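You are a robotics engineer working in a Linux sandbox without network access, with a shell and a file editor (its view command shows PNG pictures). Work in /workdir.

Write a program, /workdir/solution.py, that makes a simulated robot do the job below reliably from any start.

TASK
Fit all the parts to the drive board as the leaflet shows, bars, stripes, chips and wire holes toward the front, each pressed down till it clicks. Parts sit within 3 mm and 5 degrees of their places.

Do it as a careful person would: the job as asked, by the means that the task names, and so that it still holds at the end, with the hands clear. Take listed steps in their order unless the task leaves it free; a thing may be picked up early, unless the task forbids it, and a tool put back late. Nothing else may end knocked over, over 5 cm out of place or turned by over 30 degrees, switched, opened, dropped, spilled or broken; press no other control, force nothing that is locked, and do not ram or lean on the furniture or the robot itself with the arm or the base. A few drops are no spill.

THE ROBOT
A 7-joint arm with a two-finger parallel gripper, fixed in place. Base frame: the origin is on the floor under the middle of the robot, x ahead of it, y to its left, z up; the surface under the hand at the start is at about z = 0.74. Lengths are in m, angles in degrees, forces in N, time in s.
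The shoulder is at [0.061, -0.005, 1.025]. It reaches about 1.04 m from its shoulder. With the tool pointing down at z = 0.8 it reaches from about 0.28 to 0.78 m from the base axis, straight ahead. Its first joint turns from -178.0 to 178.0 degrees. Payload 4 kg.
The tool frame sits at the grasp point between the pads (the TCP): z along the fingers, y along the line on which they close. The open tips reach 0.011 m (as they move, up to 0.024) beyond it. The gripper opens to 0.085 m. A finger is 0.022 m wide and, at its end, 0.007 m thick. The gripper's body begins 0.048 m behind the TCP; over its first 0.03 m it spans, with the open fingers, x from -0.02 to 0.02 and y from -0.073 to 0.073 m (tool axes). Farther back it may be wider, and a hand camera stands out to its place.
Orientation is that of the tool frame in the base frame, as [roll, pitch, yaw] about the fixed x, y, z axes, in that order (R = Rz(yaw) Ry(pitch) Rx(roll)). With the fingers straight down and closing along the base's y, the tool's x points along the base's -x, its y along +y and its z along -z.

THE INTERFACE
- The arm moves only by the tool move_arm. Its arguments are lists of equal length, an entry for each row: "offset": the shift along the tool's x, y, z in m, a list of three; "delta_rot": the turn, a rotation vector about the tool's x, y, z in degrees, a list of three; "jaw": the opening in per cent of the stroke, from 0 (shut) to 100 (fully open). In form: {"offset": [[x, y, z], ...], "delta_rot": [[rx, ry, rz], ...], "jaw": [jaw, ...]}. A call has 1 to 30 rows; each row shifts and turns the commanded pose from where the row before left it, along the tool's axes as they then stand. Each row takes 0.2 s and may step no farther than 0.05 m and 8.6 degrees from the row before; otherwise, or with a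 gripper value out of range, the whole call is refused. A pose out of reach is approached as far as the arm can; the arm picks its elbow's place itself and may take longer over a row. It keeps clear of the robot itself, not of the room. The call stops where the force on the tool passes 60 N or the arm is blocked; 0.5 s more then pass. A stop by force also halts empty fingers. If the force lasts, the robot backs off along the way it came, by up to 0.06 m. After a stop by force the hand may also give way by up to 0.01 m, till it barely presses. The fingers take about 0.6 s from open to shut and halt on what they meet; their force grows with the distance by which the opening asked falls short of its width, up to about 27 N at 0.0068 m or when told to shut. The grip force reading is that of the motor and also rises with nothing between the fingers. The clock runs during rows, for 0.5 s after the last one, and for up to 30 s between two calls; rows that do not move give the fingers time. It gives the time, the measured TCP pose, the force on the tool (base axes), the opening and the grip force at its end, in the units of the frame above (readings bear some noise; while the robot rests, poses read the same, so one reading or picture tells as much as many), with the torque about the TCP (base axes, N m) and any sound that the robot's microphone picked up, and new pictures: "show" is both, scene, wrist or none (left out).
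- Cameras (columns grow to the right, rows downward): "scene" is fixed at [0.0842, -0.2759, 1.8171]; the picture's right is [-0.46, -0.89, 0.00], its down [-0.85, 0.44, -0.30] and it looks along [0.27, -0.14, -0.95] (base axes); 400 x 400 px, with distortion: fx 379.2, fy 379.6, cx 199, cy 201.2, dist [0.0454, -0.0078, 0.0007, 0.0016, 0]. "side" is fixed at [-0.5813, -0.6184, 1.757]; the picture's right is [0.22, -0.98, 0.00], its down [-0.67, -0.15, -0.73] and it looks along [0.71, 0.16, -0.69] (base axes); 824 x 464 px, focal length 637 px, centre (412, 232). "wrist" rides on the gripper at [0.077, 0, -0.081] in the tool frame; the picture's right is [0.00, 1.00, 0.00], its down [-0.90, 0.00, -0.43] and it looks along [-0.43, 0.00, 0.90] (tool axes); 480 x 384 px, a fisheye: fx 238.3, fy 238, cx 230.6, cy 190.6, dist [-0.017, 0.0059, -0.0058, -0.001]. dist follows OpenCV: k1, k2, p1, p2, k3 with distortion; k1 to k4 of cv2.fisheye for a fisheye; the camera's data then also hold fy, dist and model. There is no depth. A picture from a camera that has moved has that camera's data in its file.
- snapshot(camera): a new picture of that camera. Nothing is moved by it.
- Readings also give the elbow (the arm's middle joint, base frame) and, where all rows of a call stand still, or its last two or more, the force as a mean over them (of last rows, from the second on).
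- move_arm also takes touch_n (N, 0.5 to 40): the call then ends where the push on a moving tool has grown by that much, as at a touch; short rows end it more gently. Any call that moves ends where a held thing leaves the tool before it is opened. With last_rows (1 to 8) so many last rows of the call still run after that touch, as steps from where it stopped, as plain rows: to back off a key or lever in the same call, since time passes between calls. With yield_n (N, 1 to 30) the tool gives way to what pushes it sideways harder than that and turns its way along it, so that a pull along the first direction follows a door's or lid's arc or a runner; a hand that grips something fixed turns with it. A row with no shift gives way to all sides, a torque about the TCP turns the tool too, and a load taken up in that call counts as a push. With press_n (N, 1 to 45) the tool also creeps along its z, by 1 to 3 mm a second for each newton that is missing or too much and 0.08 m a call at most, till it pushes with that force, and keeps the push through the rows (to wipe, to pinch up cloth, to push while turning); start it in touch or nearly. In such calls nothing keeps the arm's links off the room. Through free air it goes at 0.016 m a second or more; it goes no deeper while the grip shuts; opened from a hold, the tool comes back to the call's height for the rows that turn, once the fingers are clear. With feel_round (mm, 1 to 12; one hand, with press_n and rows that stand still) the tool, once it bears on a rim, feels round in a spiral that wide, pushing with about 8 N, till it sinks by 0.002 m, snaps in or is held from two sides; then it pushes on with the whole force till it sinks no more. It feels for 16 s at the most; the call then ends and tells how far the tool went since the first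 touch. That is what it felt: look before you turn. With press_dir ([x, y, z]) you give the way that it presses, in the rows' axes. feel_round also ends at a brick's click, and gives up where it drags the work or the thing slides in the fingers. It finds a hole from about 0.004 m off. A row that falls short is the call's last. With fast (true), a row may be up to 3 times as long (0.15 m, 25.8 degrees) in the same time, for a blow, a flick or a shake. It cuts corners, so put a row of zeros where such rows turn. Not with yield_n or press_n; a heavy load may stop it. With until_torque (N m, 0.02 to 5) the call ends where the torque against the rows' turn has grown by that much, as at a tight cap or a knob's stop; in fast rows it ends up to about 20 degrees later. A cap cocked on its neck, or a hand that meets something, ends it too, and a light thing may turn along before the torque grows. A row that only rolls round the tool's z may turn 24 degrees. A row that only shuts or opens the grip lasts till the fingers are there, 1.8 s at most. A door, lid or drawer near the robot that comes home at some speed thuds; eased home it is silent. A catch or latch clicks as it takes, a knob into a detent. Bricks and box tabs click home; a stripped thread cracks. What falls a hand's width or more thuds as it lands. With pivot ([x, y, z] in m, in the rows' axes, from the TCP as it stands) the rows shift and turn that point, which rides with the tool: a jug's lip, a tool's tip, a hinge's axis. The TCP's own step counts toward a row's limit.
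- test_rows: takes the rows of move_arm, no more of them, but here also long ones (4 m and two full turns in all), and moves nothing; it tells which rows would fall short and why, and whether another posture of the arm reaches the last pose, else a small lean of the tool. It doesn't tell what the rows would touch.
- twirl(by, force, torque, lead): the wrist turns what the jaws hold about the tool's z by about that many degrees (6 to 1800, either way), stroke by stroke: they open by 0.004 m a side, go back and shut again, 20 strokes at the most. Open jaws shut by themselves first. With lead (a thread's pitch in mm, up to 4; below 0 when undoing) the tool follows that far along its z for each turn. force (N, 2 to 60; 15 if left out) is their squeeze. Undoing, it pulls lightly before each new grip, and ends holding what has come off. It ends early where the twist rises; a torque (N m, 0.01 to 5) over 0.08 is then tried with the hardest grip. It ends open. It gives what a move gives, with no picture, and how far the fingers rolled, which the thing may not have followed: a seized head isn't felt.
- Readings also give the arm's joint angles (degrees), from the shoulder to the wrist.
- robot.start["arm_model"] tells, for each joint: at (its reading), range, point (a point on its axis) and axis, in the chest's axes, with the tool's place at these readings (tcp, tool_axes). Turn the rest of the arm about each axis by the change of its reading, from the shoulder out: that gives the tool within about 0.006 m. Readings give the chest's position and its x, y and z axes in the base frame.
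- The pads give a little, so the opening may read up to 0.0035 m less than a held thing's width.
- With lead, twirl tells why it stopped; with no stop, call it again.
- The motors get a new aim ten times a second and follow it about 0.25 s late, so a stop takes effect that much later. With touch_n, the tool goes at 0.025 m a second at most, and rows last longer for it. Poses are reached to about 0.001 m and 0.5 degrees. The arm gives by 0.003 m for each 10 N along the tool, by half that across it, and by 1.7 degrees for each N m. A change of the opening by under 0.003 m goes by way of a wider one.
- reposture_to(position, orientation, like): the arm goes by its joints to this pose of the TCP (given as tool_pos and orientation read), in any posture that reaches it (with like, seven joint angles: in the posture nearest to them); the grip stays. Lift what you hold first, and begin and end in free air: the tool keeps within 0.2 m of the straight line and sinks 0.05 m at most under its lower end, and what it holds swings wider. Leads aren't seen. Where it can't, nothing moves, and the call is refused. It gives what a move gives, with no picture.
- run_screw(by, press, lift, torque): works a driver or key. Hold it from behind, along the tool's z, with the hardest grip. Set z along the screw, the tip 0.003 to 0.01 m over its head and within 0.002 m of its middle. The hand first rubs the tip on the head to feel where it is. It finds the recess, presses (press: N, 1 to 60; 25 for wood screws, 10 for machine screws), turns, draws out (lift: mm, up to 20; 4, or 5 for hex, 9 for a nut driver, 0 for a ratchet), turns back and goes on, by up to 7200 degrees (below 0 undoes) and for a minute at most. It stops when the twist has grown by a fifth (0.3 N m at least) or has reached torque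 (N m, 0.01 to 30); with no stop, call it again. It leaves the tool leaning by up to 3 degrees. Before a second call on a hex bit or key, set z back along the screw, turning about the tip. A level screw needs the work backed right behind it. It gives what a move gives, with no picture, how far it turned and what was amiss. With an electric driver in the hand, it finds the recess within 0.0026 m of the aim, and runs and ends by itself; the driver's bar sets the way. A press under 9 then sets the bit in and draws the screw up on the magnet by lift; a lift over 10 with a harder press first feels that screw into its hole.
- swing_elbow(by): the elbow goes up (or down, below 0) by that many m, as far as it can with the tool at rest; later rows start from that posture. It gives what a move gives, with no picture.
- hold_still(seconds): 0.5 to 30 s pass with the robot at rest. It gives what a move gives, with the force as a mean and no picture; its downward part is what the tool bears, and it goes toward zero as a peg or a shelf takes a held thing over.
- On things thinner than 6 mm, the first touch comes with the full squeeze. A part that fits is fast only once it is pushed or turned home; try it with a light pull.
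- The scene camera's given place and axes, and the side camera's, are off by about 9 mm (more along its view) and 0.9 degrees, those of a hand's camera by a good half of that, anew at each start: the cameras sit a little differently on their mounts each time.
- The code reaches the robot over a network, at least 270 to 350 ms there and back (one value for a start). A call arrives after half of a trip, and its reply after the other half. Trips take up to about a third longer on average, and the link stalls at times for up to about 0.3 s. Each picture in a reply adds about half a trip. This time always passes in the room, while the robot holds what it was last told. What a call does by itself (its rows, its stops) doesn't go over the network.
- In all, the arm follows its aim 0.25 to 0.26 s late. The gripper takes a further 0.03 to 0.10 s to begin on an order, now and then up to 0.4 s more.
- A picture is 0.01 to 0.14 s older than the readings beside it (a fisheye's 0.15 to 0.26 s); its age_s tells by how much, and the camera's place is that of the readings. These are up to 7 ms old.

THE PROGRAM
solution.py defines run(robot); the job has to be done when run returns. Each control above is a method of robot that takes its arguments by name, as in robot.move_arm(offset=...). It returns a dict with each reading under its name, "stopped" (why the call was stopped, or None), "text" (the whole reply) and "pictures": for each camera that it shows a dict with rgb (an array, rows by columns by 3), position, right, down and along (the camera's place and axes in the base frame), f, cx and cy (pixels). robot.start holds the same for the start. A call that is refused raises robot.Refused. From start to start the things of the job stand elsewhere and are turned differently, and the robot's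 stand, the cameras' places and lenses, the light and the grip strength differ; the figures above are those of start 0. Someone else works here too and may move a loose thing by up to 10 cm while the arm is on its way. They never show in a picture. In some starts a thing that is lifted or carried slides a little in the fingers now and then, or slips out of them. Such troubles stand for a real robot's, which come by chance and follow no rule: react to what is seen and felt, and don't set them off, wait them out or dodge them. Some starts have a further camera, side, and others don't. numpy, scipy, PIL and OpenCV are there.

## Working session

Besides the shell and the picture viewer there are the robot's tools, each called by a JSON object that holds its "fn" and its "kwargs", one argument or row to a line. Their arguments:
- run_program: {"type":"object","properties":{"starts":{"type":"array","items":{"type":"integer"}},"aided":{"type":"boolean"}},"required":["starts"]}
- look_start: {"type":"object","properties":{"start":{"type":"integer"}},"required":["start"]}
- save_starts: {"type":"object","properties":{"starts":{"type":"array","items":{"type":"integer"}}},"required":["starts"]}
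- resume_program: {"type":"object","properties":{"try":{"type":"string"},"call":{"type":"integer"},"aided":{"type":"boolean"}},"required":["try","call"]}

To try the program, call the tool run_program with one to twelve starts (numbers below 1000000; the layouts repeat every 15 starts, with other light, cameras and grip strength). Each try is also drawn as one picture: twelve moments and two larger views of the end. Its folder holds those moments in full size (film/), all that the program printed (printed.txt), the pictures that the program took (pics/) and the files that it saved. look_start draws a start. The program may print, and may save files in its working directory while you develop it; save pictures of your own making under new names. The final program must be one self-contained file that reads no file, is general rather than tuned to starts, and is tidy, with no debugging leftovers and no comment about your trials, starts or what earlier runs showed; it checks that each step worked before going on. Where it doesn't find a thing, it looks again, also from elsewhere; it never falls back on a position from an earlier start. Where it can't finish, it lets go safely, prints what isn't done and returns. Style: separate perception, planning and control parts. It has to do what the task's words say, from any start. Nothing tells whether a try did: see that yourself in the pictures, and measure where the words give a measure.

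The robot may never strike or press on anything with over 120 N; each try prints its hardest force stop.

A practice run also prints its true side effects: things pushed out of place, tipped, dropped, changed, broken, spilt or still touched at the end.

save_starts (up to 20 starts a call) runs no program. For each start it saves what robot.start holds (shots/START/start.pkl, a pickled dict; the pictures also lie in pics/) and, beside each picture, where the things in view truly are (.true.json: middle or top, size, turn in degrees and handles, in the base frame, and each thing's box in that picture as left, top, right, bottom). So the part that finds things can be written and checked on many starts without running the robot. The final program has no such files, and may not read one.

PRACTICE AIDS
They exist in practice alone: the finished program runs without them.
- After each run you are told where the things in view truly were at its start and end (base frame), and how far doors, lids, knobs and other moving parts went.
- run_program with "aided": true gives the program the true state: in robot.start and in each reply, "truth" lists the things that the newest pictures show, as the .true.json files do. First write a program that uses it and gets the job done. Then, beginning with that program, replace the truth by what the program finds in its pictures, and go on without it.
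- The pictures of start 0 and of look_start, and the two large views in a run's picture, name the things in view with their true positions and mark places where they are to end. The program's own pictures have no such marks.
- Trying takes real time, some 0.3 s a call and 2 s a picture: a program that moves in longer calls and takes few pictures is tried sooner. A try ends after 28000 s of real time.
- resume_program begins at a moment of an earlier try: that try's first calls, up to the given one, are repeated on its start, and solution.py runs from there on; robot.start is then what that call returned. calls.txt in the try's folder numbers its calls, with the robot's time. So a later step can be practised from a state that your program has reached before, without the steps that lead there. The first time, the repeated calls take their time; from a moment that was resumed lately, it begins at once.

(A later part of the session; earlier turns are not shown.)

```bash
cd /workdir && wc -l dev/src/* && cat dev/src/85_job.py
```

```text
    21 dev/src/00_head.py
   242 dev/src/10_geometry.py
   219 dev/src/20_catalogue.py
   149 dev/src/30_views.py
   119 dev/src/35_board.py
   106 dev/src/40_colour.py
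   128 dev/src/45_furniture.py
   433 dev/src/50_parts.py
    58 dev/src/55_scene.py
   109 dev/src/60_kinematics.py
   308 dev/src/70_grasps.py
    53 dev/src/75_routes.py
   155 dev/src/80_arm.py
   519 dev/src/85_job.py
  2619 total


# =============================================================================
# Control: the job
# =============================================================================

CLOSE, WIDE = 0.14, 0.27
TRIES_PER_PART = 14
HEAVIEST = 4.0
SURVEYS = [(WIDE, [(0.4, -0.17), (0.2, -0.19), (0, -0.19), (-0.2, -0.19), (-0.4, -0.17),
                   (-0.38, 0.08), (-0.19, 0.09), (0, 0.09), (0.19, 0.09), (0.38, 0.08)]),
           (0.22, [(0.48, 0.17), (0.28, 0.2), (0.1, 0.02), (-0.1, 0.02), (-0.28, 0.2), (-0.48, 0.13), (-0.48, -0.08),
                   (-0.29, -0.05), (-0.3, -0.27), (0, -0.27), (0.3, -0.27), (0.29, -0.05), (0.48, -0.08)])]


class Setback(Exception):
    """A step did not work out; the job looks again and goes on from what it then sees."""


class DeadEnd(Exception):
    """The job can't be finished."""


@dataclass
class Load:
    """The part in the hand, with its pose in the tool's frame and its width between the pads."""
    part: Sighting
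    grip: np.ndarray
    width: float


class Job:
    def __init__(self, robot):
        self.robot, self.arm = robot, Arm(robot)
        self.kinematics = self.arm.kinematics
        self.camera = inverse(self.arm.pose) @ View(robot.start["pictures"]["wrist"]).given
        self.mount, self.gain = np.eye(4), np.ones(3)
        self.scene = Scene(locate_board(View(robot.start["pictures"]["scene"]), (0.45, 0), 0.6)[0])
        self.load, self.failed_grasps = None, []

    # Moving and looking

    def follow(self, goal, onward=None):
        """Goes to the goal over everything known; False if the arm's posture lets it not get there, or not onward."""
        points = np.vstack(hand_points(round(self.arm.opening, 3)))
        if self.load:
            points = np.vstack([points, carry(self.load.grip, self.load.part.kind.shape.corners)])
        for path in routes(self.kinematics, self.arm.aim, self.arm.joints, goal, self.scene.terrain(), points):
            if self.arm.can_follow(path + [goal if onward is None else onward]):
                arrived = self.arm.move(*path[:-1]) and self.arm.move(goal, step=0.02)
                self.check_load()
                if self.arm.stopped:
                    raise Setback(f"the arm was stopped on its way ({self.arm.stopped})")
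                return arrived
        return False

    def rise(self):
        """Brings the hand high over the bench, by whichever way the joints allow."""
        arm = self.arm
        if self.follow(self.kinematics.aloft(arm.aim)):
            return
        for by in (0.1 * Z, -0.05 * arm.aim[:3, 2], (self.kinematics.aloft(arm.aim) - arm.aim)[:3, 3], 0.1 * Z):
            if arm.pose[2, 3] < BENCH + 0.2:
                trace('rise', by / MM, arm.joints)  # DEV
                arm.shift(by, 0.02, touch_n=6)
        self.check_load()
        if arm.pose[2, 3] < BENCH + 0.15:
            raise Setback("the arm can't rise")

    def unwind(self, goal):
        """Brings the arm, high over the bench, into the best posture for the goal."""
        kinematics, arm = self.kinematics, self.arm
        trace('unwind', arm.joints, getattr(arm, 'tested', '')[:160])  # DEV
        self.rise()
        best = kinematics.posture(goal, arm.joints)
        for pose in kinematics.turning_poses(goal, arm.aim):
            swung = arm.swing(pose, kinematics.posture(pose, best))
            self.check_load()
            if swung:
                break

    def travel(self, goal, onward=None):
        arm = self.arm
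        if abs(arm.joints[2]) > 65:
            arm.raise_elbow()
        if (self.kinematics.twisted(arm.joints) and not self.load) or not self.follow(goal, onward):
            self.unwind(goal)
            if not self.follow(goal, onward):
                raise Setback("the arm finds no way to its goal")

    def check_load(self):
        if self.load and self.arm.opening < 0.5 * self.load.width:
            load, self.load = self.load, None
            load.part.pose = self.arm.pose @ load.grip
            trace('lost', self.arm.stopped, self.arm.pose[:3, 3], self.arm.opening / MM)  # DEV
            self.search(load.part)
            raise Setback(f"the {load.part.kind.name} slipped out of the fingers")

    def look(self):
        view = self.arm.look()
        view.pose, view.gain = view.given @ self.mount, self.gain
        balance(view, self.scene.board, self.scene.things())
        keep(view)  # DEV
        return view

    def look_at(self, point, distance, earlier=(), part=None):
        """A list with a picture of a point from a new side, which is empty if the camera can't get there."""
        things = self.scene.things(without=[part])
        for pose in viewpoints(self.kinematics, self.camera, point, distance, things, self.scene.terrain(),
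                               self.arm.aim, earlier)[:3]:
            try:
                self.travel(pose)
            except Setback as setback:
                trace('no view', setback)  # DEV
                continue
            if self.arm.jaw < STROKE:
                self.arm.set_jaw(STROKE)
            return [self.look()]
        return []

    def sweep(self, distance, places):
        return [view for x, y in places for view in self.look_at(carry(self.scene.board, (x, y, 0.02)), distance)]

    # Finding things

    def find_board(self):
        """Measures the board and the hand camera's mount from near by."""
        views = []
        for half in (0.08, 0.25, 0.4):
            for view in self.look_at(self.scene.board[:3, 3] + 0.03 * Z, 0.3, views):
                views.append(view)
                self.scene = Scene(locate_board(view, self.scene.board[:3, 3], half)[0])
            for side, x in ((135, 0.07), (45, -0.07), (-45, 0.07), (-135, -0.07)):
                point = carry(self.scene.board, (x, 0, 0.03))
                for pose in steep_viewpoints(self.kinematics, self.camera, point, side)[:1]:
                    with contextlib.suppress(Setback):
                        self.travel(pose)
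                        views.append(self.look())
            board, mount, share = calibrate(views, self.scene.board, np.eye(4))
            trace('board', board[:3, 3] / MM, heading(board[:3, 0]), mount[:3, 3] / MM, rotvec(mount[:3, :3]), share)  # DEV
            if share > 0.6:
                self.scene, self.mount, self.camera = Scene(board), mount, self.camera @ mount
                return views
        raise DeadEnd("the board is not to be found")

    def survey(self):
        views = self.find_board() + self.sweep(*SURVEYS[0])
        self.scene.map_furniture(views)
        self.gain = np.median([view.gain for view in views], 0)
        self.update_parts(views)
        if self.scene.unseen():
            self.update_parts(views + self.sweep(*SURVEYS[1]))

    def update_parts(self, views):
        """Forgets the parts that the views show to be gone, and adds those that were missing."""
        scene = self.scene
        for part in list(scene.loose):
            things = scene.things(without=[part])
            near = best_views(views, part.middle, things, 2)
            if near and not any(agreement(part.kind, part.pose, view, things).recognised for view in near):
                scene.loose.remove(part)
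        missing = scene.unseen()
        if missing and views:
            scene.loose += find_parts(missing, views, scene.things(), scene.terrain())
        trace('parts', len(scene.loose), 'of', 19 - len(scene.fitted), 'sought', [k.name for k in missing][:4])  # DEV

    def look_round(self, point):
        """Brings the knowledge of the parts near a point up to date."""
        views = []
        for _ in range(3):
            views += self.look_at(np.array([*point[:2], BENCH + 0.02]), 0.23, views)
        self.update_parts(views)

    def search(self, part):
        """Looks round the place where a part has gone missing."""
        if part in self.scene.loose:
            self.scene.loose.remove(part)
        self.look_round(part.middle)

    def candidates(self, kind):
        """The loose parts of a kind; the bench is searched, each time from nearer, if none is known."""
        for nearness, (distance, places) in itertools.product((1, 0.75), SURVEYS):
            if not self.scene.loose_of(kind):
                self.update_parts(self.sweep(nearness * distance, places))
        if not self.scene.loose_of(kind):
            raise DeadEnd(f"no {kind.name} is to be found")
        return self.scene.loose_of(kind)

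    def refit(self, part, views):
        """Updates a part from close views, the newest last."""
        if not views:
            raise Setback(f"the camera can't get at the {part.kind.name}")
        sighting = track(part, views, self.scene.things(without=[part]), self.scene.terrain(without=[part]))
        trace('see', part.kind.name, len(views), describe(sighting, part, self.scene))  # DEV
        if sighting.recognised:
            vars(part).update(vars(sighting))
        elif len(views) > 1 or sighting.colour < -0.2:
            self.search(part)
            raise Setback(f"the {part.kind.name} is not where it was")
        return sighting

    def inspect(self, part):
        """Close views of a part, till its pose is beyond doubt."""
        views = []
        for _ in range(5):
            views += self.look_at(part.middle, CLOSE, views, part)
            if self.refit(part, views).certain and len(views) > 1:
                break
        return views

    # Taking a part

    def reach_for(self, transfer, views):
        """Brings the open fingers round the part, after a last look from just above it."""
        arm, part = self.arm, transfer.part
        planned = part.pose @ transfer.grasp
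        arm.set_jaw(transfer.width + 2 * transfer.pick_gap)
        self.failed_grasps.append(planned)
        self.travel(planned @ frame(None, -0.048 * Z), planned)
        views.append(self.look())
        seen = self.refit(part, views)
        tool = part.pose @ transfer.grasp
        distance, angle = apart(planned, tool)
        if distance > 3 * MM or angle > 6 or not seen.recognised:
            self.failed_grasps.pop()
            raise Setback(f"the {part.kind.name} lies otherwise than it seemed")
        arm.steer(tool @ frame(None, -0.036 * Z), 0.006)
        for depth, step in ((0.02, 0.005), (0.008, 0.004), (0, 0.002)):
            if not arm.steer(tool @ frame(None, -depth * Z), step, touch_n=3):
                break
        trace('grasp', bool(arm.stopped), offset(arm.pose, tool, tool[:3, :3], np.zeros(3)), arm.force)  # DEV
        if apart(tool, arm.pose)[0] > 3.5 * MM:
            self.withdraw()
            self.look_round(part.middle)
            raise Setback(f"a finger touched something on the way to the {part.kind.name}")
        if arm.stopped:
            arm.shift(0.8 * MM * Z, 0.002)

    def grip(self, transfer, views):
        arm, part = self.arm, transfer.part
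        self.reach_for(transfer, views)
        arm.set_jaw(0)
        trace('closed', round(arm.opening / MM, 1), transfer.width / MM, arm.force, arm.reply['gripper_force'])  # DEV
        if arm.opening < 0.5 * transfer.width or (not transfer.rough and abs(arm.opening - transfer.width) > 3.6 * MM):
            arm.set_jaw(max(arm.opening, transfer.width) + 2 * transfer.pick_gap)
            self.withdraw()
            raise Setback(f"the fingers missed the {part.kind.name}")
        grip = inverse(arm.pose) @ part.pose
        grip[:3, :3] = aligning(grip[:3, :3] @ transfer.grasp[:3, 1], Y) @ grip[:3, :3]
        grip[:3, 3] = carry(inverse(arm.pose) @ part.pose, transfer.grasp[:3, 3]) * (1, 0, 1) - grip[:3, :3] @ transfer.grasp[:3, 3]
        self.scene.loose.remove(part)
        self.load = Load(part, grip, arm.opening if transfer.rough else transfer.width)

    def lift(self):
        """Raises the held part a little; False, with the part lowered again, if something hangs on it."""
        arm = self.arm
        arm.shift(0.008 * Z, 0.004)
        arm.rest(3)
        free = arm.force[2] > -HEAVIEST
        trace('lifted', round(arm.opening / MM, 1), arm.force, extra(arm.reply)[1:])  # DEV
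        arm.shift((0.008 if free else -0.008) * Z, 0.004)
        arm.pops.clear()
        self.check_load()
        return free

    def work_loose(self, part):
        """Frees a part whose pins stick in a tray, by rocking it over one finger tip and then over the other."""
        arm, views = self.arm, self.inspect(part)
        if abs(part.pose[2, 2]) < 0.9:
            return
        transfer = upright_grasp(part, self.kinematics)
        self.grip(transfer, views)
        upright, terrain, points = arm.aim, self.scene.terrain(), np.vstack(hand_points(round(transfer.width, 3))[1:])
        for angle in sorted((4, -4), key=lambda each: -terrain.lowest(rocked(upright, transfer.width, 7 * each)[None], points, 6)[0]):
            arm.press(8)
            for _ in range(7):
                arm.move(rocked(arm.aim, transfer.width, angle), step=0.003)
                arm.press(10)
            arm.relax()
            if self.lift():
                return
            arm.move(upright, step=0.003)
        self.let_go(transfer.pick_gap)

    def pick(self, transfer, views):
        self.grip(transfer, views)
        if not self.lift():
            self.let_go(transfer.pick_gap)
            self.work_loose(transfer.part)
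            raise Setback(f"the {transfer.part.kind.name} was stuck")

    def withdraw(self):
        self.arm.shift(-0.03 * self.arm.aim[:3, 2], 0.01)

    def look_at_load(self):
        """Measures the part's place in the fingers anew, and returns the picture."""
        load, view = self.load, self.look()
        self.check_load()
        pose, share = locate_held(view, load.part.kind, view.tool @ load.grip, self.scene.things())
        if share > 0.45:
            load.grip = inverse(view.tool) @ pose
        return view

    # Putting a part down

    def release(self, gap):
        """Opens the fingers; the part is then a loose one."""
        load, self.load = self.load, None
        self.arm.relax()
        load.part.pose = self.arm.pose @ load.grip
        self.scene.loose.append(load.part)
        self.arm.set_jaw(self.arm.opening + 2 * gap)

    def let_go(self, gap):
        self.release(gap)
        self.withdraw()

    def put_down(self, transfer):
        arm, load = self.arm, self.load
        tool = transfer.goal @ inverse(load.grip)
        self.travel(shifted(tool, 0.03 * Z), tool)
        if not transfer.rough:
            self.look_at_load()
        tool = transfer.goal @ inverse(load.grip)
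        for height, step in ((0.016, 0.005), (0.004, 0.004), (-0.008, 0.0012)):
            if not arm.steer(shifted(tool, height * Z), step, touch_n=2):
                break
        trace('put', bool(arm.stopped), (arm.pose[:3, 3] - tool[:3, 3]) / MM, arm.force)  # DEV
        self.check_load()
        if arm.pose[2, 3] > tool[2, 3] + 0.012 and not transfer.rough:
            arm.shift(0.02 * Z, 0.006)
            self.scene.avoid(transfer.goal[:3, 3])
            raise Setback(f"something lies where the {load.part.kind.name} was to be put down")
        self.let_go(transfer.drop_gap)
        self.failed_grasps.clear()

    def put_aside(self):
        """Empties the hand on a free spot."""
        load = self.load
        if load:
            load.part.pose = self.arm.pose @ load.grip
            self.put_down(way_down(self.scene, self.kinematics, load.part, load.grip, load.width))

    # Fitting a part

    def line_up(self, transfer, seat, twist):
        """Brings the pins just over their holes; returns the tool's pose with the part seated, and the gap to open by."""
        arm, load, kind = self.arm, self.load, seat.kind
        planned = transfer.goal @ inverse(load.grip)
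        self.travel(shifted(planned, (kind.pin_length + 0.016) * Z), planned)
        view = self.look_at_load()
        things = [*self.scene.parts(), (kind.shape, view.tool @ load.grip)]
        board = fit_edges([view], BOARD, self.scene.board, (MM, MM, 0.2 * MM, 0.001, 0.001, 0.003), (3, 2, 1.5), things)[0]
        trace('board seen', offset(board, self.scene.board, np.eye(3), seat.pose[:3, 3]))  # DEV
        tool = board @ inverse(self.scene.board) @ transfer.goal @ frame(turn(Z, twist)) @ inverse(load.grip)
        gap = transfer.drop_gap
        distance, angle = apart(transfer.goal @ transfer.grasp, tool)
        if distance > 4 * MM or angle > 6 + abs(twist):
            (cost,), (gap,) = room_costs(self.scene.terrain(), tool[None], load.width)
            if np.isinf(cost + self.kinematics.strains([tool])[0]):
                raise Setback(f"the {kind.name} has slid too far in the fingers")
        for height in (0.009, 0.003):
            if not arm.steer(shifted(tool, (kind.pin_length + height) * Z), 0.004, touch_n=4):
                break
        if arm.pose[2, 3] > tool[2, 3] + kind.pin_length + 0.006:
            arm.shift(0.015 * Z, 0.006)
            self.put_aside()
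            self.look_round(tool[:3, 3])
            raise Setback(f"something is in the way of the {kind.name}")
        return tool, gap

    def insert(self, transfer, seat):
        """Sets the held part into its socket, presses it till it clicks and lets go."""
        arm, kind = self.arm, seat.kind
        for spiral, twist in ((3, 0), (5, 7), (6, -7)):
            tool, gap = self.line_up(transfer, seat, twist if kind is CAN else 0)
            arm.clicked = False
            arm.steer(tool, 0.0015, touch_n=4)
            touch = arm.pose[2, 3]
            trace('down', bool(arm.stopped), offset(arm.pose, tool, np.eye(3), np.zeros(3)), arm.force, arm.clicked)  # DEV
            if not arm.clicked:
                arm.press(18, feel_round=spiral)
                trace('pressed', (arm.stopped or '')[15:50], (arm.pose[:3, 3] - tool[:3, 3]) / MM, arm.force, arm.clicked, extra(arm.reply)[1:])  # DEV
            self.check_load()
            sunk = arm.pose[2, 3] < max(tool[2, 3] + 0.5 * kind.pin_length, touch - 0.6 * kind.pin_length)
            sunk = sunk and np.hypot(*(arm.pose - tool)[:2, 3]) < (spiral + 2) * MM
            if sunk and not arm.clicked:
                arm.press_till_click(22)
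            if sunk or arm.clicked:
                self.release(gap)
                arm.shift(0.03 * Z, 0.006)
                trace('left', arm.force, arm.clicked)  # DEV
                if not arm.clicked:
                    arm.pops.clear()
                    raise Setback(f"the {kind.name} has not clicked")
                return
            arm.relax()
            arm.shift((touch + 0.006 - arm.pose[2, 3]) * Z, 0.006)
        raise Setback(f"the {kind.name} does not go into its socket")

    def press_home(self, part, seat):
        """Presses with the shut fingers on a part that stands in its socket; False if it doesn't click."""
        arm = self.arm
        top = carry(self.scene.board @ seat.pose, (0, 0, seat.kind.height))
        tool = pressing_pose(self.scene, self.kinematics, top)
        arm.set_jaw(0)
        self.travel(shifted(tool, (seat.kind.pin_length + 0.012) * Z), tool)
        arm.clicked = False
        arm.steer(shifted(tool, (seat.kind.pin_length + 0.003) * Z), 0.004, touch_n=4)
        arm.steer(shifted(tool, -0.003 * Z), 0.002, touch_n=4)
        arm.press_till_click(22)
        trace('home', (arm.pose[:3, 3] - tool[:3, 3]) / MM, arm.force, arm.clicked)  # DEV
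        arm.relax()
        arm.shift(0.025 * Z, 0.006)
        return arm.clicked

    def confirm(self, part, seat):
        """Counts a part that has clicked as fitted, unless pictures show beyond doubt that it sits wrongly."""
        scene = self.scene
        part.pose = min(seat_poses(scene, seat), key=lambda pose: apart(pose, part.pose)[1])
        views = [self.look()]
        for _ in range(3):
            seen = fit_part(part.kind, views, part.middle, scene.things(without=[part]), scene.terrain(without=[part]), part.pose)
            trace('confirm', describe(seen, part, scene))  # DEV
            if not seen.certain or stands_in(scene, seat, seen.pose):
                scene.loose.remove(part)
                scene.fitted.append(seat)
                return
            views += self.look_at(part.middle, CLOSE, views, part)
        part.pose = seen.pose
        raise Setback(f"the {part.kind.name} sits wrongly")

    def heed_pops(self):
        """Takes the fitted part that was nearest to each pop for a loose one again."""
        scene = self.scene
        while self.arm.pops:
            place = self.arm.pops.pop()
            for seat in sorted(scene.fitted, key=lambda each: np.linalg.norm(carry(scene.board, each.pose[:3, 3]) - place))[:1]:
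                trace('popped', seat.kind.name)  # DEV
                scene.fitted.remove(seat)
                scene.loose.append(Sighting(seat.kind, scene.board @ seat.pose, 0, 0, 0))

    # The job as a whole

    def planner(self, part, seat):
        return Planner(self.scene, self.kinematics, part, seat, self.failed_grasps)

    def choose(self, seat):
        """The loose part that stands in the seat's socket, or else the easiest one to bring there."""
        parts = self.candidates(seat.kind)
        parts = [part for part in parts if seat_error(self.scene, seat, part.pose)[0] < 0.01] or parts
        return parts[0] if len(parts) == 1 else min(parts, key=lambda part: self.planner(part, seat).best().cost)

    def advance(self, seat):
        """One step toward filling a seat: a press on a part that stands in it, or a move of one part."""
        self.put_aside()
        part = self.choose(seat)
        views = self.inspect(part)
        if stands_in(self.scene, seat, part.pose):
            if self.press_home(part, seat):
                return self.confirm(part, seat)
            views = self.inspect(part)
        transfer = self.planner(part, seat).best()
        if np.isinf(transfer.cost):
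            other = obstacle(self.scene, self.kinematics, part, seat)
            if other is None:
                self.search(part)
                raise Setback(f"there is no way to take the {part.kind.name}")
            views = self.inspect(other)
            transfer = self.planner(other, seat).aside()
            if np.isinf(transfer.cost):
                raise Setback(f"the {other.kind.name} can't be moved out of the way")
        trace('plan', describe_transfer(transfer))  # DEV
        self.pick(transfer, views)
        if transfer.final:
            self.insert(transfer, seat)
            self.confirm(part, seat)
        else:
            self.put_down(transfer)

    def fit(self, seat):
        """Brings a part into its seat, with as many moves and new tries as that takes, up to a limit."""
        self.failed_grasps.clear()
        for _ in range(TRIES_PER_PART):
            try:
                self.advance(seat)
            except Setback as setback:
                print(f"Setback: {setback}.")
            if seat in self.scene.fitted:
                return
        raise DeadEnd(f"the {seat.kind.name} could not be fitted")

    def assemble(self):
        """Fills the seats in the leaflet's order, and again those whose part has come out."""
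        for _ in range(2 * len(LEAFLET_ORDER)):
            for seat in self.scene.empty_seats()[:1]:
                self.fit(seat)
                self.heed_pops()

    def finish(self):
        """Empties the hand and takes it clear."""
        for _ in range(3):
            with contextlib.suppress(Setback):
                self.put_aside()
                self.rise()
                return


def run(robot):
    job = Job(robot)
    try:
        job.survey()
        job.assemble()
    except DeadEnd as reason:
        print(f"Stopped: {reason}.")
    finally:
        job.finish()
    missing = [seat.kind.name for seat in job.scene.empty_seats()]
    print(f"Not fitted: {', '.join(missing)}." if missing else "All parts are fitted.")
```

```bash
cd /workdir && cat dev/src/50_parts.py
```

```text
# =============================================================================
# Perception: the parts
# =============================================================================

SIGHTS = sphere_points(400).astype(np.float32)
CUBE_TURNS = Rotation.create_group("O").as_matrix()
HALF_TURN = frame(turn(Z, 180))
EVIDENCE_CAP = 3.0


def ripple(rgb, pixel):
    """For pixels that are so large on the thing: the evidence for a field of fine stripes, and for a bright line."""
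    scale = 1.6 * MM / pixel
    level = np.float32(tone(rgb)[..., 0])
    ridges = level - cv2.GaussianBlur(level, (0, 0), scale)
    energy = cv2.GaussianBlur(np.abs(ridges), (0, 0), 1.1 * scale)
    disc = cv2.getStructuringElement(cv2.MORPH_ELLIPSE, (int(7 * scale) | 1,) * 2)
    stripes = np.clip(3 * np.log(cv2.morphologyEx(energy, cv2.MORPH_OPEN, disc) / 0.05 + 1e-6), -1.5, EVIDENCE_CAP)
    return stripes, 5 * np.tanh(ridges / 0.15)


def evidence(rgb, expected, materials, pixel):
    """For each material, a picture of how strongly the colours speak for it against what is expected there."""
    table, tones = densities(), tone_bin(rgb)
    behind = 0.4 * table[MATERIALS.index("anything"), tones]
    for index in np.unique(expected):
        behind += cv2.GaussianBlur(np.float32(expected == index), (0, 0), 0.9) * table[index, tones]
    own = np.array([table[MATERIALS.index(name), tones] for name in materials])
    pictures = np.clip(np.log((own + 0.05) / behind), -EVIDENCE_CAP, EVIDENCE_CAP)
    if "ribs" in materials:
        plain = cv2.blur(np.float32(expected <= MATERIALS.index("foam")), (5, 5))
        stripes, ridges = ripple(rgb, pixel)
        ribbed = (pictures[materials.index("ribs")] + np.minimum(stripes, stripes * (0.3 + 0.7 * plain))) / 1.5
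        pictures[materials.index("ribs")] = ribbed - 0.2 * ridges
        if "crest" in materials:
            pictures[materials.index("crest")] = ribbed + ridges
    return pictures


class Patch:
    """The part of a view round a point, with the depth of known things and the evidence for materials."""

    def __init__(self, view, centre, half, things, materials):
        self.eye, distance = view.eye, np.linalg.norm(centre - view.eye)
        along = unit(centre - view.eye)
        right = unit(np.cross(view.pose[:3, 1], along))
        self.axes = np.stack([right, np.cross(along, right), along], 1)
        self.focal = view.focal[0]
        self.middle = int(np.ceil(half / distance * self.focal))
        self.size = 2 * self.middle + 1
        u, v = np.meshgrid(*[(np.arange(self.size) - self.middle) / self.focal] * 2)
        rays = unit(np.stack([u, v, np.ones(u.shape)], -1)) @ self.axes.T
        self.rays, pixels = rays.reshape(-1, 3), view.project(self.eye + rays)
        depth, expected = (each.reshape(u.shape) for each in first_hits(self.eye, self.rays, things + view.hand))
        depth = depth * (rays @ along)
        near = cv2.dilate(np.uint8(depth < 0.7 * distance), np.ones((5, 5))) > 0
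        self.depth = np.where(view.contains(pixels) & ~near, depth, 0).astype(np.float32)
        pictures = evidence(view.sample(pixels) * view.gain, expected, materials, distance / self.focal)
        self.evidence = np.float32(pictures.reshape(-1, self.size))

    def covered(self, shape, pose):
        """The evidence of each pixel that the shape covers at a pose."""
        distance, solid = cast(shape.painted, carry(inverse(pose), self.eye), self.rays @ pose[:3, :3])
        seen = np.flatnonzero(distance * (self.rays @ self.axes[:, 2]) < self.depth.ravel() + 2 * MM)
        materials = np.array([shape.materials.index(each.material) for each in shape.painted])
        return self.evidence.reshape(-1, len(self.rays))[materials[solid[seen]], seen]


@functools.lru_cache
def surface_samples(shape, spacing):
    """Points about the shape's middle, their materials, how squarely each of SIGHTS sees them, and their areas."""
    points, normals, areas, materials = shape.surface(spacing)
    facing = np.maximum(SIGHTS @ normals.T, 0)
    for row, sight in zip(facing, SIGHTS):
        front = np.flatnonzero(row)
        row[front[shape.blocks(points[front] + normals[front] * 0.2 * MM, sight)]] = 0
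    return np.float32(points - shape.middle), np.float32(materials), np.uint8(facing * 255), np.float32(areas / 255)


def colour_scores(shape, patches, rotations, middles, spacing):
    """For many poses of the shape, roughly: the summed evidence of the pixels that it covers, and their number."""
    if len(rotations) > 500:
        halves = zip(np.array_split(rotations, 2), np.array_split(middles, 2))
        return np.hstack([colour_scores(shape, patches, *half, spacing) for half in halves])
    points, materials, facing, areas = surface_samples(shape, spacing)
    scores, counts = np.zeros((2, len(rotations)))
    for patch in patches:
        turned = np.float32(patch.axes.T @ rotations)
        offsets = np.float32((middles - patch.eye) @ patch.axes)
        x, y, z = ((turned[:, axis] @ points.T + offsets[:, axis, None]) for axis in range(3))
        scale = np.float32(patch.focal) / z
        column, row = x * scale + patch.middle, np.clip(y * scale + patch.middle, 0, patch.size - 1)
        sight = np.argmin(np.einsum("nij,ni->nj", turned, offsets) @ SIGHTS.T, 1)
        weight = facing[sight] * areas * scale * scale * (z < cv2.remap(patch.depth, column, row, cv2.INTER_NEAREST) + 2 * MM)
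        value = cv2.remap(patch.evidence, column, row + materials * patch.size, cv2.INTER_LINEAR)
        scores += np.einsum("np,np->n", weight, value)
        counts += weight.sum(1)
    return scores, counts


def distinct(rotations, scores, count, angle):
    """The indices of the best rotations that are at least an angle apart."""
    kept, free = [], np.ones(len(scores), bool)
    flat = rotations.reshape(-1, 9)
    while free.any() and len(kept) < count:
        kept.append(np.argmax(np.where(free, scores, -np.inf)))
        free &= flat @ flat[kept[-1]] < 1 + 2 * np.cos(np.radians(angle))
    return kept


def climb(score, rotations, middles, shifts, radius, children=12):
    """Improves each pose by random steps that shrink through the given sizes."""
    random = np.random.default_rng(0)
    count = len(rotations)
    for shift in shifts:
        steps = random.normal(size=(count, children, 6)) * shift * (random.random((count, children, 6)) < 0.6)
        steps[:, 0] = 0
        tried = Rotation.from_rotvec(steps[..., 3:].reshape(-1, 3) * 1.5 / radius).as_matrix()
        tried = tried @ np.repeat(rotations, children, 0), (middles[:, None] + steps[..., :3]).reshape(-1, 3)
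        scores = score(*tried)
        best = scores.reshape(count, children).argmax(1) + np.arange(count) * children
        rotations, middles = tried[0][best], tried[1][best]
    return rotations, middles, scores[best]


@functools.lru_cache
def trial_rotations():
    """Each face up at each heading, and an even spread of all other rotations."""
    faces = [np.eye(3), turn(X, 90), turn(X, -90), turn(Y, 90), turn(Y, -90), turn(X, 180)]
    faces += [turn(np.cross(up, Z), angle_between(up, Z)) for up in sphere_points(70)]
    return np.array([turn(Z, yaw) @ face for face in faces for yaw in range(0, 360, 20)])


def ground_misfit(shape, terrain, rotations, middles):
    """What each pixel of a pose costs for floating over the terrain or being sunk in it.

    Pins may stick in anything but the bench.
    """
    points = np.vstack([shape.corners - shape.middle, surface_samples(shape, shape.radius / 2)[0]])
    body = points[points[:, 2] + shape.middle[2] > -0.1 * MM]
    poses = np.tile(np.eye(4), (len(middles), 1, 1))
    poses[:, :3, :3], poses[:, :3, 3] = rotations, middles
    under_bench = BENCH - middles[:, 2] - (rotations[:, 2] @ points.T).min(1)
    misfit = np.maximum.reduce([terrain.lowest(poses, points, 2), -terrain.lowest(poses, body, -2), under_bench])
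    return 0.1 * np.clip(misfit / MM - 1, 0, 8)


def pose_scores(shape, patches, terrain, fineness, rotations, middles):
    """The colours' evidence for poses, less for those that don't rest on the terrain."""
    scores, counts = colour_scores(shape, patches, rotations, middles, shape.radius / fineness)
    return scores - counts * ground_misfit(shape, terrain, rotations, middles)


def likeliest(shape, score, rotations, middles):
    """The best few of many poses, each finely improved."""
    kept = distinct(rotations, score(rotations, middles), 8, 12)
    rotations, middles, scores = climb(score, rotations[kept], middles[kept], np.geomspace(1.0, 0.25, 8) * MM, shape.radius)
    return [frame(rotations[i], middles[i] - rotations[i] @ shape.middle) for i in distinct(rotations, scores, 4, 12)]


def search_pose(kind, patches, terrain, guess):
    """Likely poses of a part whose middle is near a guess, the best first."""
    shape = kind.shape
    coarse, fine = (functools.partial(pose_scores, shape, patches, terrain, fineness) for fineness in (5, 11))
    rotations = trial_rotations()
    hub = kind.hub - shape.middle
    rotations, middles, scores = climb(coarse, rotations, guess - rotations @ hub / 2, [3 * MM], shape.radius, 4)
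    for count, shifts in ((150, (3, 2.5, 2)), (40, (2, 1.5, 1.5, 1, 1))):
        kept = distinct(rotations, scores, count, 15)
        rotations, middles, scores = climb(coarse, rotations[kept], middles[kept], np.multiply(shifts, MM), shape.radius)
    best = scores.argmax()
    twins = rotations[best] @ (turns(Z, np.arange(0, 360, 15)) if kind is CAN else CUBE_TURNS)
    rotations = np.vstack([rotations, twins])
    middles = np.vstack([middles, middles[best] + rotations[best] @ hub - twins @ hub])
    return likeliest(shape, fine, *climb(coarse, rotations, middles, [1.0 * MM, 0.7 * MM], shape.radius)[:2])


def search_round(kind, patches, terrain, pose):
    """Likely poses among those that are a little turned and shifted from one."""
    shape, random = kind.shape, np.random.default_rng(0)
    score = functools.partial(pose_scores, shape, patches, terrain, 8)
    rotations = Rotation.from_rotvec(random.normal(0, 0.25, (80, 3))).as_matrix() @ pose[:3, :3]
    middles = carry(pose, shape.middle) + random.normal(0, 4 * MM, (80, 3))
    return likeliest(shape, score, *climb(score, rotations, middles, np.geomspace(2.5, 0.8, 7) * MM, shape.radius)[:2])


def best_views(views, point, things, count):
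    """The nearest views that show the point, from directions that differ."""
    cloud = point + 0.012 * sphere_points(14) * (1, 1, 0.3) + 0.005 * Z
    merit = np.array([view.shows(cloud, things).mean() ** 2 / np.linalg.norm(view.eye - point) ** 2 for view in views])
    sights = unit([view.eye - point for view in views])
    chosen = []
    while merit.max() > 2 and len(chosen) < count:
        chosen.append(merit.argmax())
        merit = merit * np.clip(np.linalg.norm(sights - sights[chosen[-1]], axis=1) / 0.5, 0, 1)
    return [views[index] for index in chosen]


def mark_evidence(shape, pose, views, things):
    """Over how many pixels of their borders the black and white marks show their contrast."""
    total = 0.0
    for view in views:
        index = visible_edges(view, shape, pose, things)
        index = index[shape.contrasts[shape.edges[5][index]] != 0]
        if len(index):
            points, _, outward, cap, _, number, _ = (column[index] for column in shape.edges)
            outward = np.where(np.abs(np.sum(outward * shape.marks[number], 1))[:, None] > 0.5, cap, outward)
            pixels = view.project(carry(pose, points + np.multiply.outer([-1.2 * MM, 1.2 * MM], outward)))
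            inside, outside = tone(view.sample(pixels))[..., 0]
            width = np.linalg.norm(pixels[0] - pixels[1], axis=1)
            total += np.minimum(width, 4) @ (np.tanh((outside - inside) / 0.25) * shape.contrasts[number] - 0.25)
    return total * shape.spacing / (2.5 * MM)


@dataclass(eq=False)
class Sighting:
    """A part's pose with its evidence, the colours' and edges' agreement (up to 1) and its lead over twins."""
    kind: Kind
    pose: np.ndarray
    score: float
    colour: float
    edges: float
    flat: bool = False
    sure_of_top: float = np.inf
    sure_of_front: float = np.inf

    @property
    def credible(self):
        return self.colour > 0.15 and self.edges > 0.4

    @property
    def recognised(self):
        """Credible enough for a part that is expected here; shade may spoil its colour."""
        return self.credible or (self.colour > -0.15 and self.edges > 0.55)

    @property
    def clear(self):
        return self.colour > 0.35 and self.edges > 0.6

    @property
    def certain(self):
        return (self.colour > 0.1 and self.edges > (0.6 if self.kind.ribbed else 0.5)
                and min(self.sure_of_top, self.sure_of_front) > 300)

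    def holds(self, point):
        """Whether a point lies in the part or close by."""
        local = carry(inverse(self.pose), point)
        return (np.abs(local - self.kind.shape.middle) < (self.kind.shape.high - self.kind.shape.low) / 2 + 3 * MM).all()

    @property
    def middle(self):
        return carry(self.pose, self.kind.shape.middle)


def judge(kind, pose, views, patches, things, terrain):
    """Weighs the evidence of colours, edges and marks for a pose."""
    shape = kind.shape
    colours = np.hstack([patch.covered(shape, pose) for patch in patches])
    found = [match_edges(view, shape, pose, 1.5, things) for view in views]
    edges = sum(np.sum((each.strength * np.exp(-(each.offset / each.pixel) ** 2) - 0.35) * shape.spacing / each.pixel)
                for each in found)
    score = colours.sum() + 4 * edges + 6 * mark_evidence(shape, pose, views, things)
    if terrain:
        score -= len(colours) * ground_misfit(shape, terrain, pose[None, :3, :3], carry(pose, shape.middle)[None])[0]
    return Sighting(kind, pose, score, colours.sum() / (EVIDENCE_CAP * len(colours) + 30), edge_share(found))


def rolls(kind, pose):
    return kind is CAN and abs(pose[2, 2]) < 0.5


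def settled(kind, pose, terrain):
    """The nearest pose in which the part rests flat on the terrain."""
    up = max((up for up, _ in kind.rests), key=lambda up: pose[2, :3] @ up)
    if rolls(kind, pose):
        up = pose[2, :3] * (1, 1, 0)
    rotation = aligning(pose[:3, :3] @ up, Z) @ pose[:3, :3]
    pose = frame(rotation, carry(pose, kind.hub) - rotation @ kind.hub)
    return shifted(pose, -Z * terrain.clearance(carry(pose, kind.shape.corners), -3).min())


def refine(kind, pose, flat, views, patches, things, terrain):
    """The sighting after a fit to the edges, either flat on the terrain or free."""
    if flat:
        pose = settled(kind, pose, terrain)
        spread, axes = (0.005, 0.005, 0.0001, 0.1 if rolls(kind, pose) else 1e-5, 1e-5, 0.1), turn(Z, heading(pose[:3, 2]))
        pose = fit_edges(views, kind.shape, pose, spread, (3.5, 2.5, 2, 1.5), things, axes)[0]
    else:
        pose = fit_edges(views, kind.shape, pose, (0.002,) * 3 + (0.1,) * 3, (2.5, 2, 1.5, 1.5), things)[0]
    sighting = judge(kind, pose, views, patches, things, terrain)
    sighting.flat = flat
    sighting.score += flat * 0.04 * abs(sighting.score)
    return sighting


def best_of(kind, poses, *context):
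    """The best sighting from first guesses of the pose, each tried flat and free, and from its twins."""
    def refined(poses):
        return max((refine(kind, pose, flat, *context) for pose in poses for flat in (True, False)),
                   key=lambda each: each.score)

    best = refined(poses)
    twins = sorted((judge(kind, pose, *context) for pose in kind.twins(best.pose)), key=lambda each: -each.score)
    if not np.allclose(twins[0].pose, best.pose):
        best = refined([twins[0].pose])
    for twin in twins[1:]:
        lead = twins[0].score - twin.score
        if twin.pose[:3, 2] @ twins[0].pose[:3, 2] < 0.9:
            best.sure_of_top = min(best.sure_of_top, lead)
        elif twin.pose[:3, 0] @ twins[0].pose[:3, 0] < 0.9:
            best.sure_of_front = min(best.sure_of_front, lead)
    return best


def fit_part(kind, views, guess, things, terrain, expected=None):
    """The best sighting of a part near a place; the search ends as soon as one is clear."""
    if not views:
        return None
    patches = [Patch(view, guess, kind.shape.radius + 0.015, things, kind.shape.materials) for view in views]
    context = views, patches, things, terrain
    best = None if expected is None else best_of(kind, [expected], *context)
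    if not (best and best.clear):
        best = best_of(kind, ([best.pose] if best else []) + search_pose(kind, patches, terrain, guess), *context)
    if not best.clear and best.colour > 0.15:
        best = best_of(kind, [best.pose] + search_round(kind, patches, terrain, best.pose)[:2], *context)
    if kind.symmetric and expected is not None:
        best.pose = min((best.pose, best.pose @ HALF_TURN), key=lambda pose: apart(pose, expected)[1])
    return best


def agreement(kind, pose, view, things):
    """How well one view shows the part at about this pose."""
    patches = [Patch(view, carry(pose, kind.shape.middle), kind.shape.radius + 0.005, things, kind.shape.materials)]
    pose = fit_edges([view], kind.shape, pose, (0.001,) * 3 + (0.03,) * 3, (3, 2), things)[0]
    return judge(kind, pose, [view], patches, things, None)


def track(part, views, things, terrain):
    """A new sighting of a known part from close views, the newest last; views from before it has moved are dropped."""
    def fitted(chosen):
        return fit_part(part.kind, chosen, part.middle, things, terrain, part.pose)

    seen = agreement(part.kind, part.pose, views[-1], things)
    if len(views) > 1 and not seen.recognised:
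        alone = fitted(views[-1:])
        if seen.colour < -0.2 or (alone.clear and alone.edges > seen.edges + 0.2):
            del views[:-1]
            return alone
    return fitted(views[-4:])


def locate_held(view, kind, expected, things):
    """The pose of a part between the fingers, which may have slid or turned there, and the share of its edges seen.

    One picture tells little along the line of sight, so that way the part is taken to be where it was.
    """
    shape, closing = kind.shape, view.tool[:3, 1]
    middle = carry(expected, shape.middle)
    across = unit(np.cross(closing, middle - view.eye))
    axes = np.stack([across, closing, np.cross(across, closing)], 1)

    def fitted(shift, angle):
        pose = nudged(expected, np.r_[shift * MM * across, np.radians(angle) * closing], middle)
        pose, found = fit_edges([view], shape, pose, (1.5 * MM, MM, 0.2 * MM, 0.003, 0.006, 0.003), (4, 2.5, 1.5), things, axes)
        return edge_share(found) - abs(shift) / 100 - abs(angle) / 200, pose, edge_share(found)

    best = fitted(0, 0)
    trace('held0', '%.2f' % best[2], offset(best[1], expected, axes, shape.middle))  # DEV
    if best[0] < 0.7:
        slid = max((fitted(shift, angle) for shift in range(-12, 13, 3) for angle in range(-24, 25, 6)), key=lambda fit: fit[0])
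        best = slid if slid[0] > best[0] + 0.08 else best
    _, pose, share = best
    if kind is CAN:
        pose = fit_edges([view], shape, pose, (1e-4,) * 3 + (1e-4, 1e-4, 0.05), (3, 2, 1.5), things, pose[:3, :3])[0]
    trace('held', '%.2f' % share, offset(pose, expected, axes, shape.middle))  # DEV
    return pose, share


def colour_spots(views, things, terrain, materials):
    """For each material, the places where the views agree on a blot of it, the clearest first."""
    ground = carry(terrain.board, plane_grid(0.58, 0.35, 0.005))
    rise = -terrain.clearance(ground, -6)
    points = ground + np.add.outer([0.006, 0.014, 0.024, 0.042], rise)[..., None] * Z
    points = points.reshape(-1, *ground.shape[1:])
    sums, weights = np.zeros((len(materials), *points.shape[:2])), np.full(points.shape[:2], 8.0)
    for view in views:
        pixels = np.stack(np.meshgrid(*[np.arange(0, size, 2) for size in view.rgb.shape[1::-1]]), -1)
        rays = view.rays(pixels).reshape(-1, 3)
        depth, expected = (each.reshape(pixels.shape[:2]) for each in first_hits(view.eye, rays, things + view.hand))
        depth = cv2.erode(np.float32(depth * view.contains(pixels, 4)), np.ones((3, 3)))
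        at, distance = view.project(points) / 2, np.linalg.norm(points - view.eye, axis=-1)
        weight = view.contains(2 * at) * (view.sample(at, depth, cv2.INTER_NEAREST) > distance - 0.004) / distance ** 2
        weights += weight
        for total, blots in zip(sums, evidence(view.rgb[::2, ::2] * view.gain, expected, materials, 2.4 * MM)):
            total += weight * view.sample(at, cv2.GaussianBlur(blots, (0, 0), 1.7), cv2.INTER_LINEAR)
    spots = {}
    for material, total in zip(materials, sums):
        clear = (total / weights).reshape(-1, *rise.shape) * (rise < 0.06)
        clear[3] *= material == CAN.lid
        level, clear = np.minimum(clear.argmax(0), 2), clear.max(0)
        rows, columns = np.nonzero((clear == ndimage.maximum_filter(clear, 7)) & (clear > 0.1))
        spots[material] = [points.reshape(-1, *ground.shape)[level[row, column], row, column]
                           for _, row, column in sorted(zip(-clear[rows, columns], rows, columns))]
    return spots


SEARCH_ORDER = ["yellow", "green", "purple", "navy", "blue", "maroon", "orange", "red", "copper", "beige",
                "brown", "black", "ribs"]


def find_parts(kinds, views, things, terrain):
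    """Sightings of as many of the kinds as the views show, the most telling colours first."""
    spots = colour_spots(views, things, terrain, sorted({each for kind in kinds for each in (kind.material, kind.lid) if each}))
    found = []
    for material in sorted({kind.material for kind in kinds}, key=SEARCH_ORDER.index):
        wanted = [kind for kind in kinds if kind.material == material]
        known = things + [(each.kind.shape, each.pose) for each in found]
        places, fits = [], []
        for colour in filter(None, (material, wanted[0].lid)):
            places += [spot for spot in spots[colour] if not any(each.holds(spot) for each in found)][:len(wanted) + 3]
        for place in places:
            near = best_views(views, place, known, 4)
            if not any(each.holds(place) for each, _ in fits if each.colour > 0.55 and each.edges > 0.7):
                worth = 1 / (8 + sum(np.linalg.norm(view.eye - place) ** -2 for view in near))
                sightings = [fit_part(kind, near, place, known, terrain) for kind in dict.fromkeys(wanted)]
                fits += [(each, each.score * each.edges * worth) for each in sightings if each and each.credible]
        for sighting, _ in sorted(fits, key=lambda fit: -fit[1]):
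            if sighting.kind in wanted and not any(each.holds(sighting.middle) for each in found):
                wanted.remove(sighting.kind)
                found.append(sighting)
    return found
```

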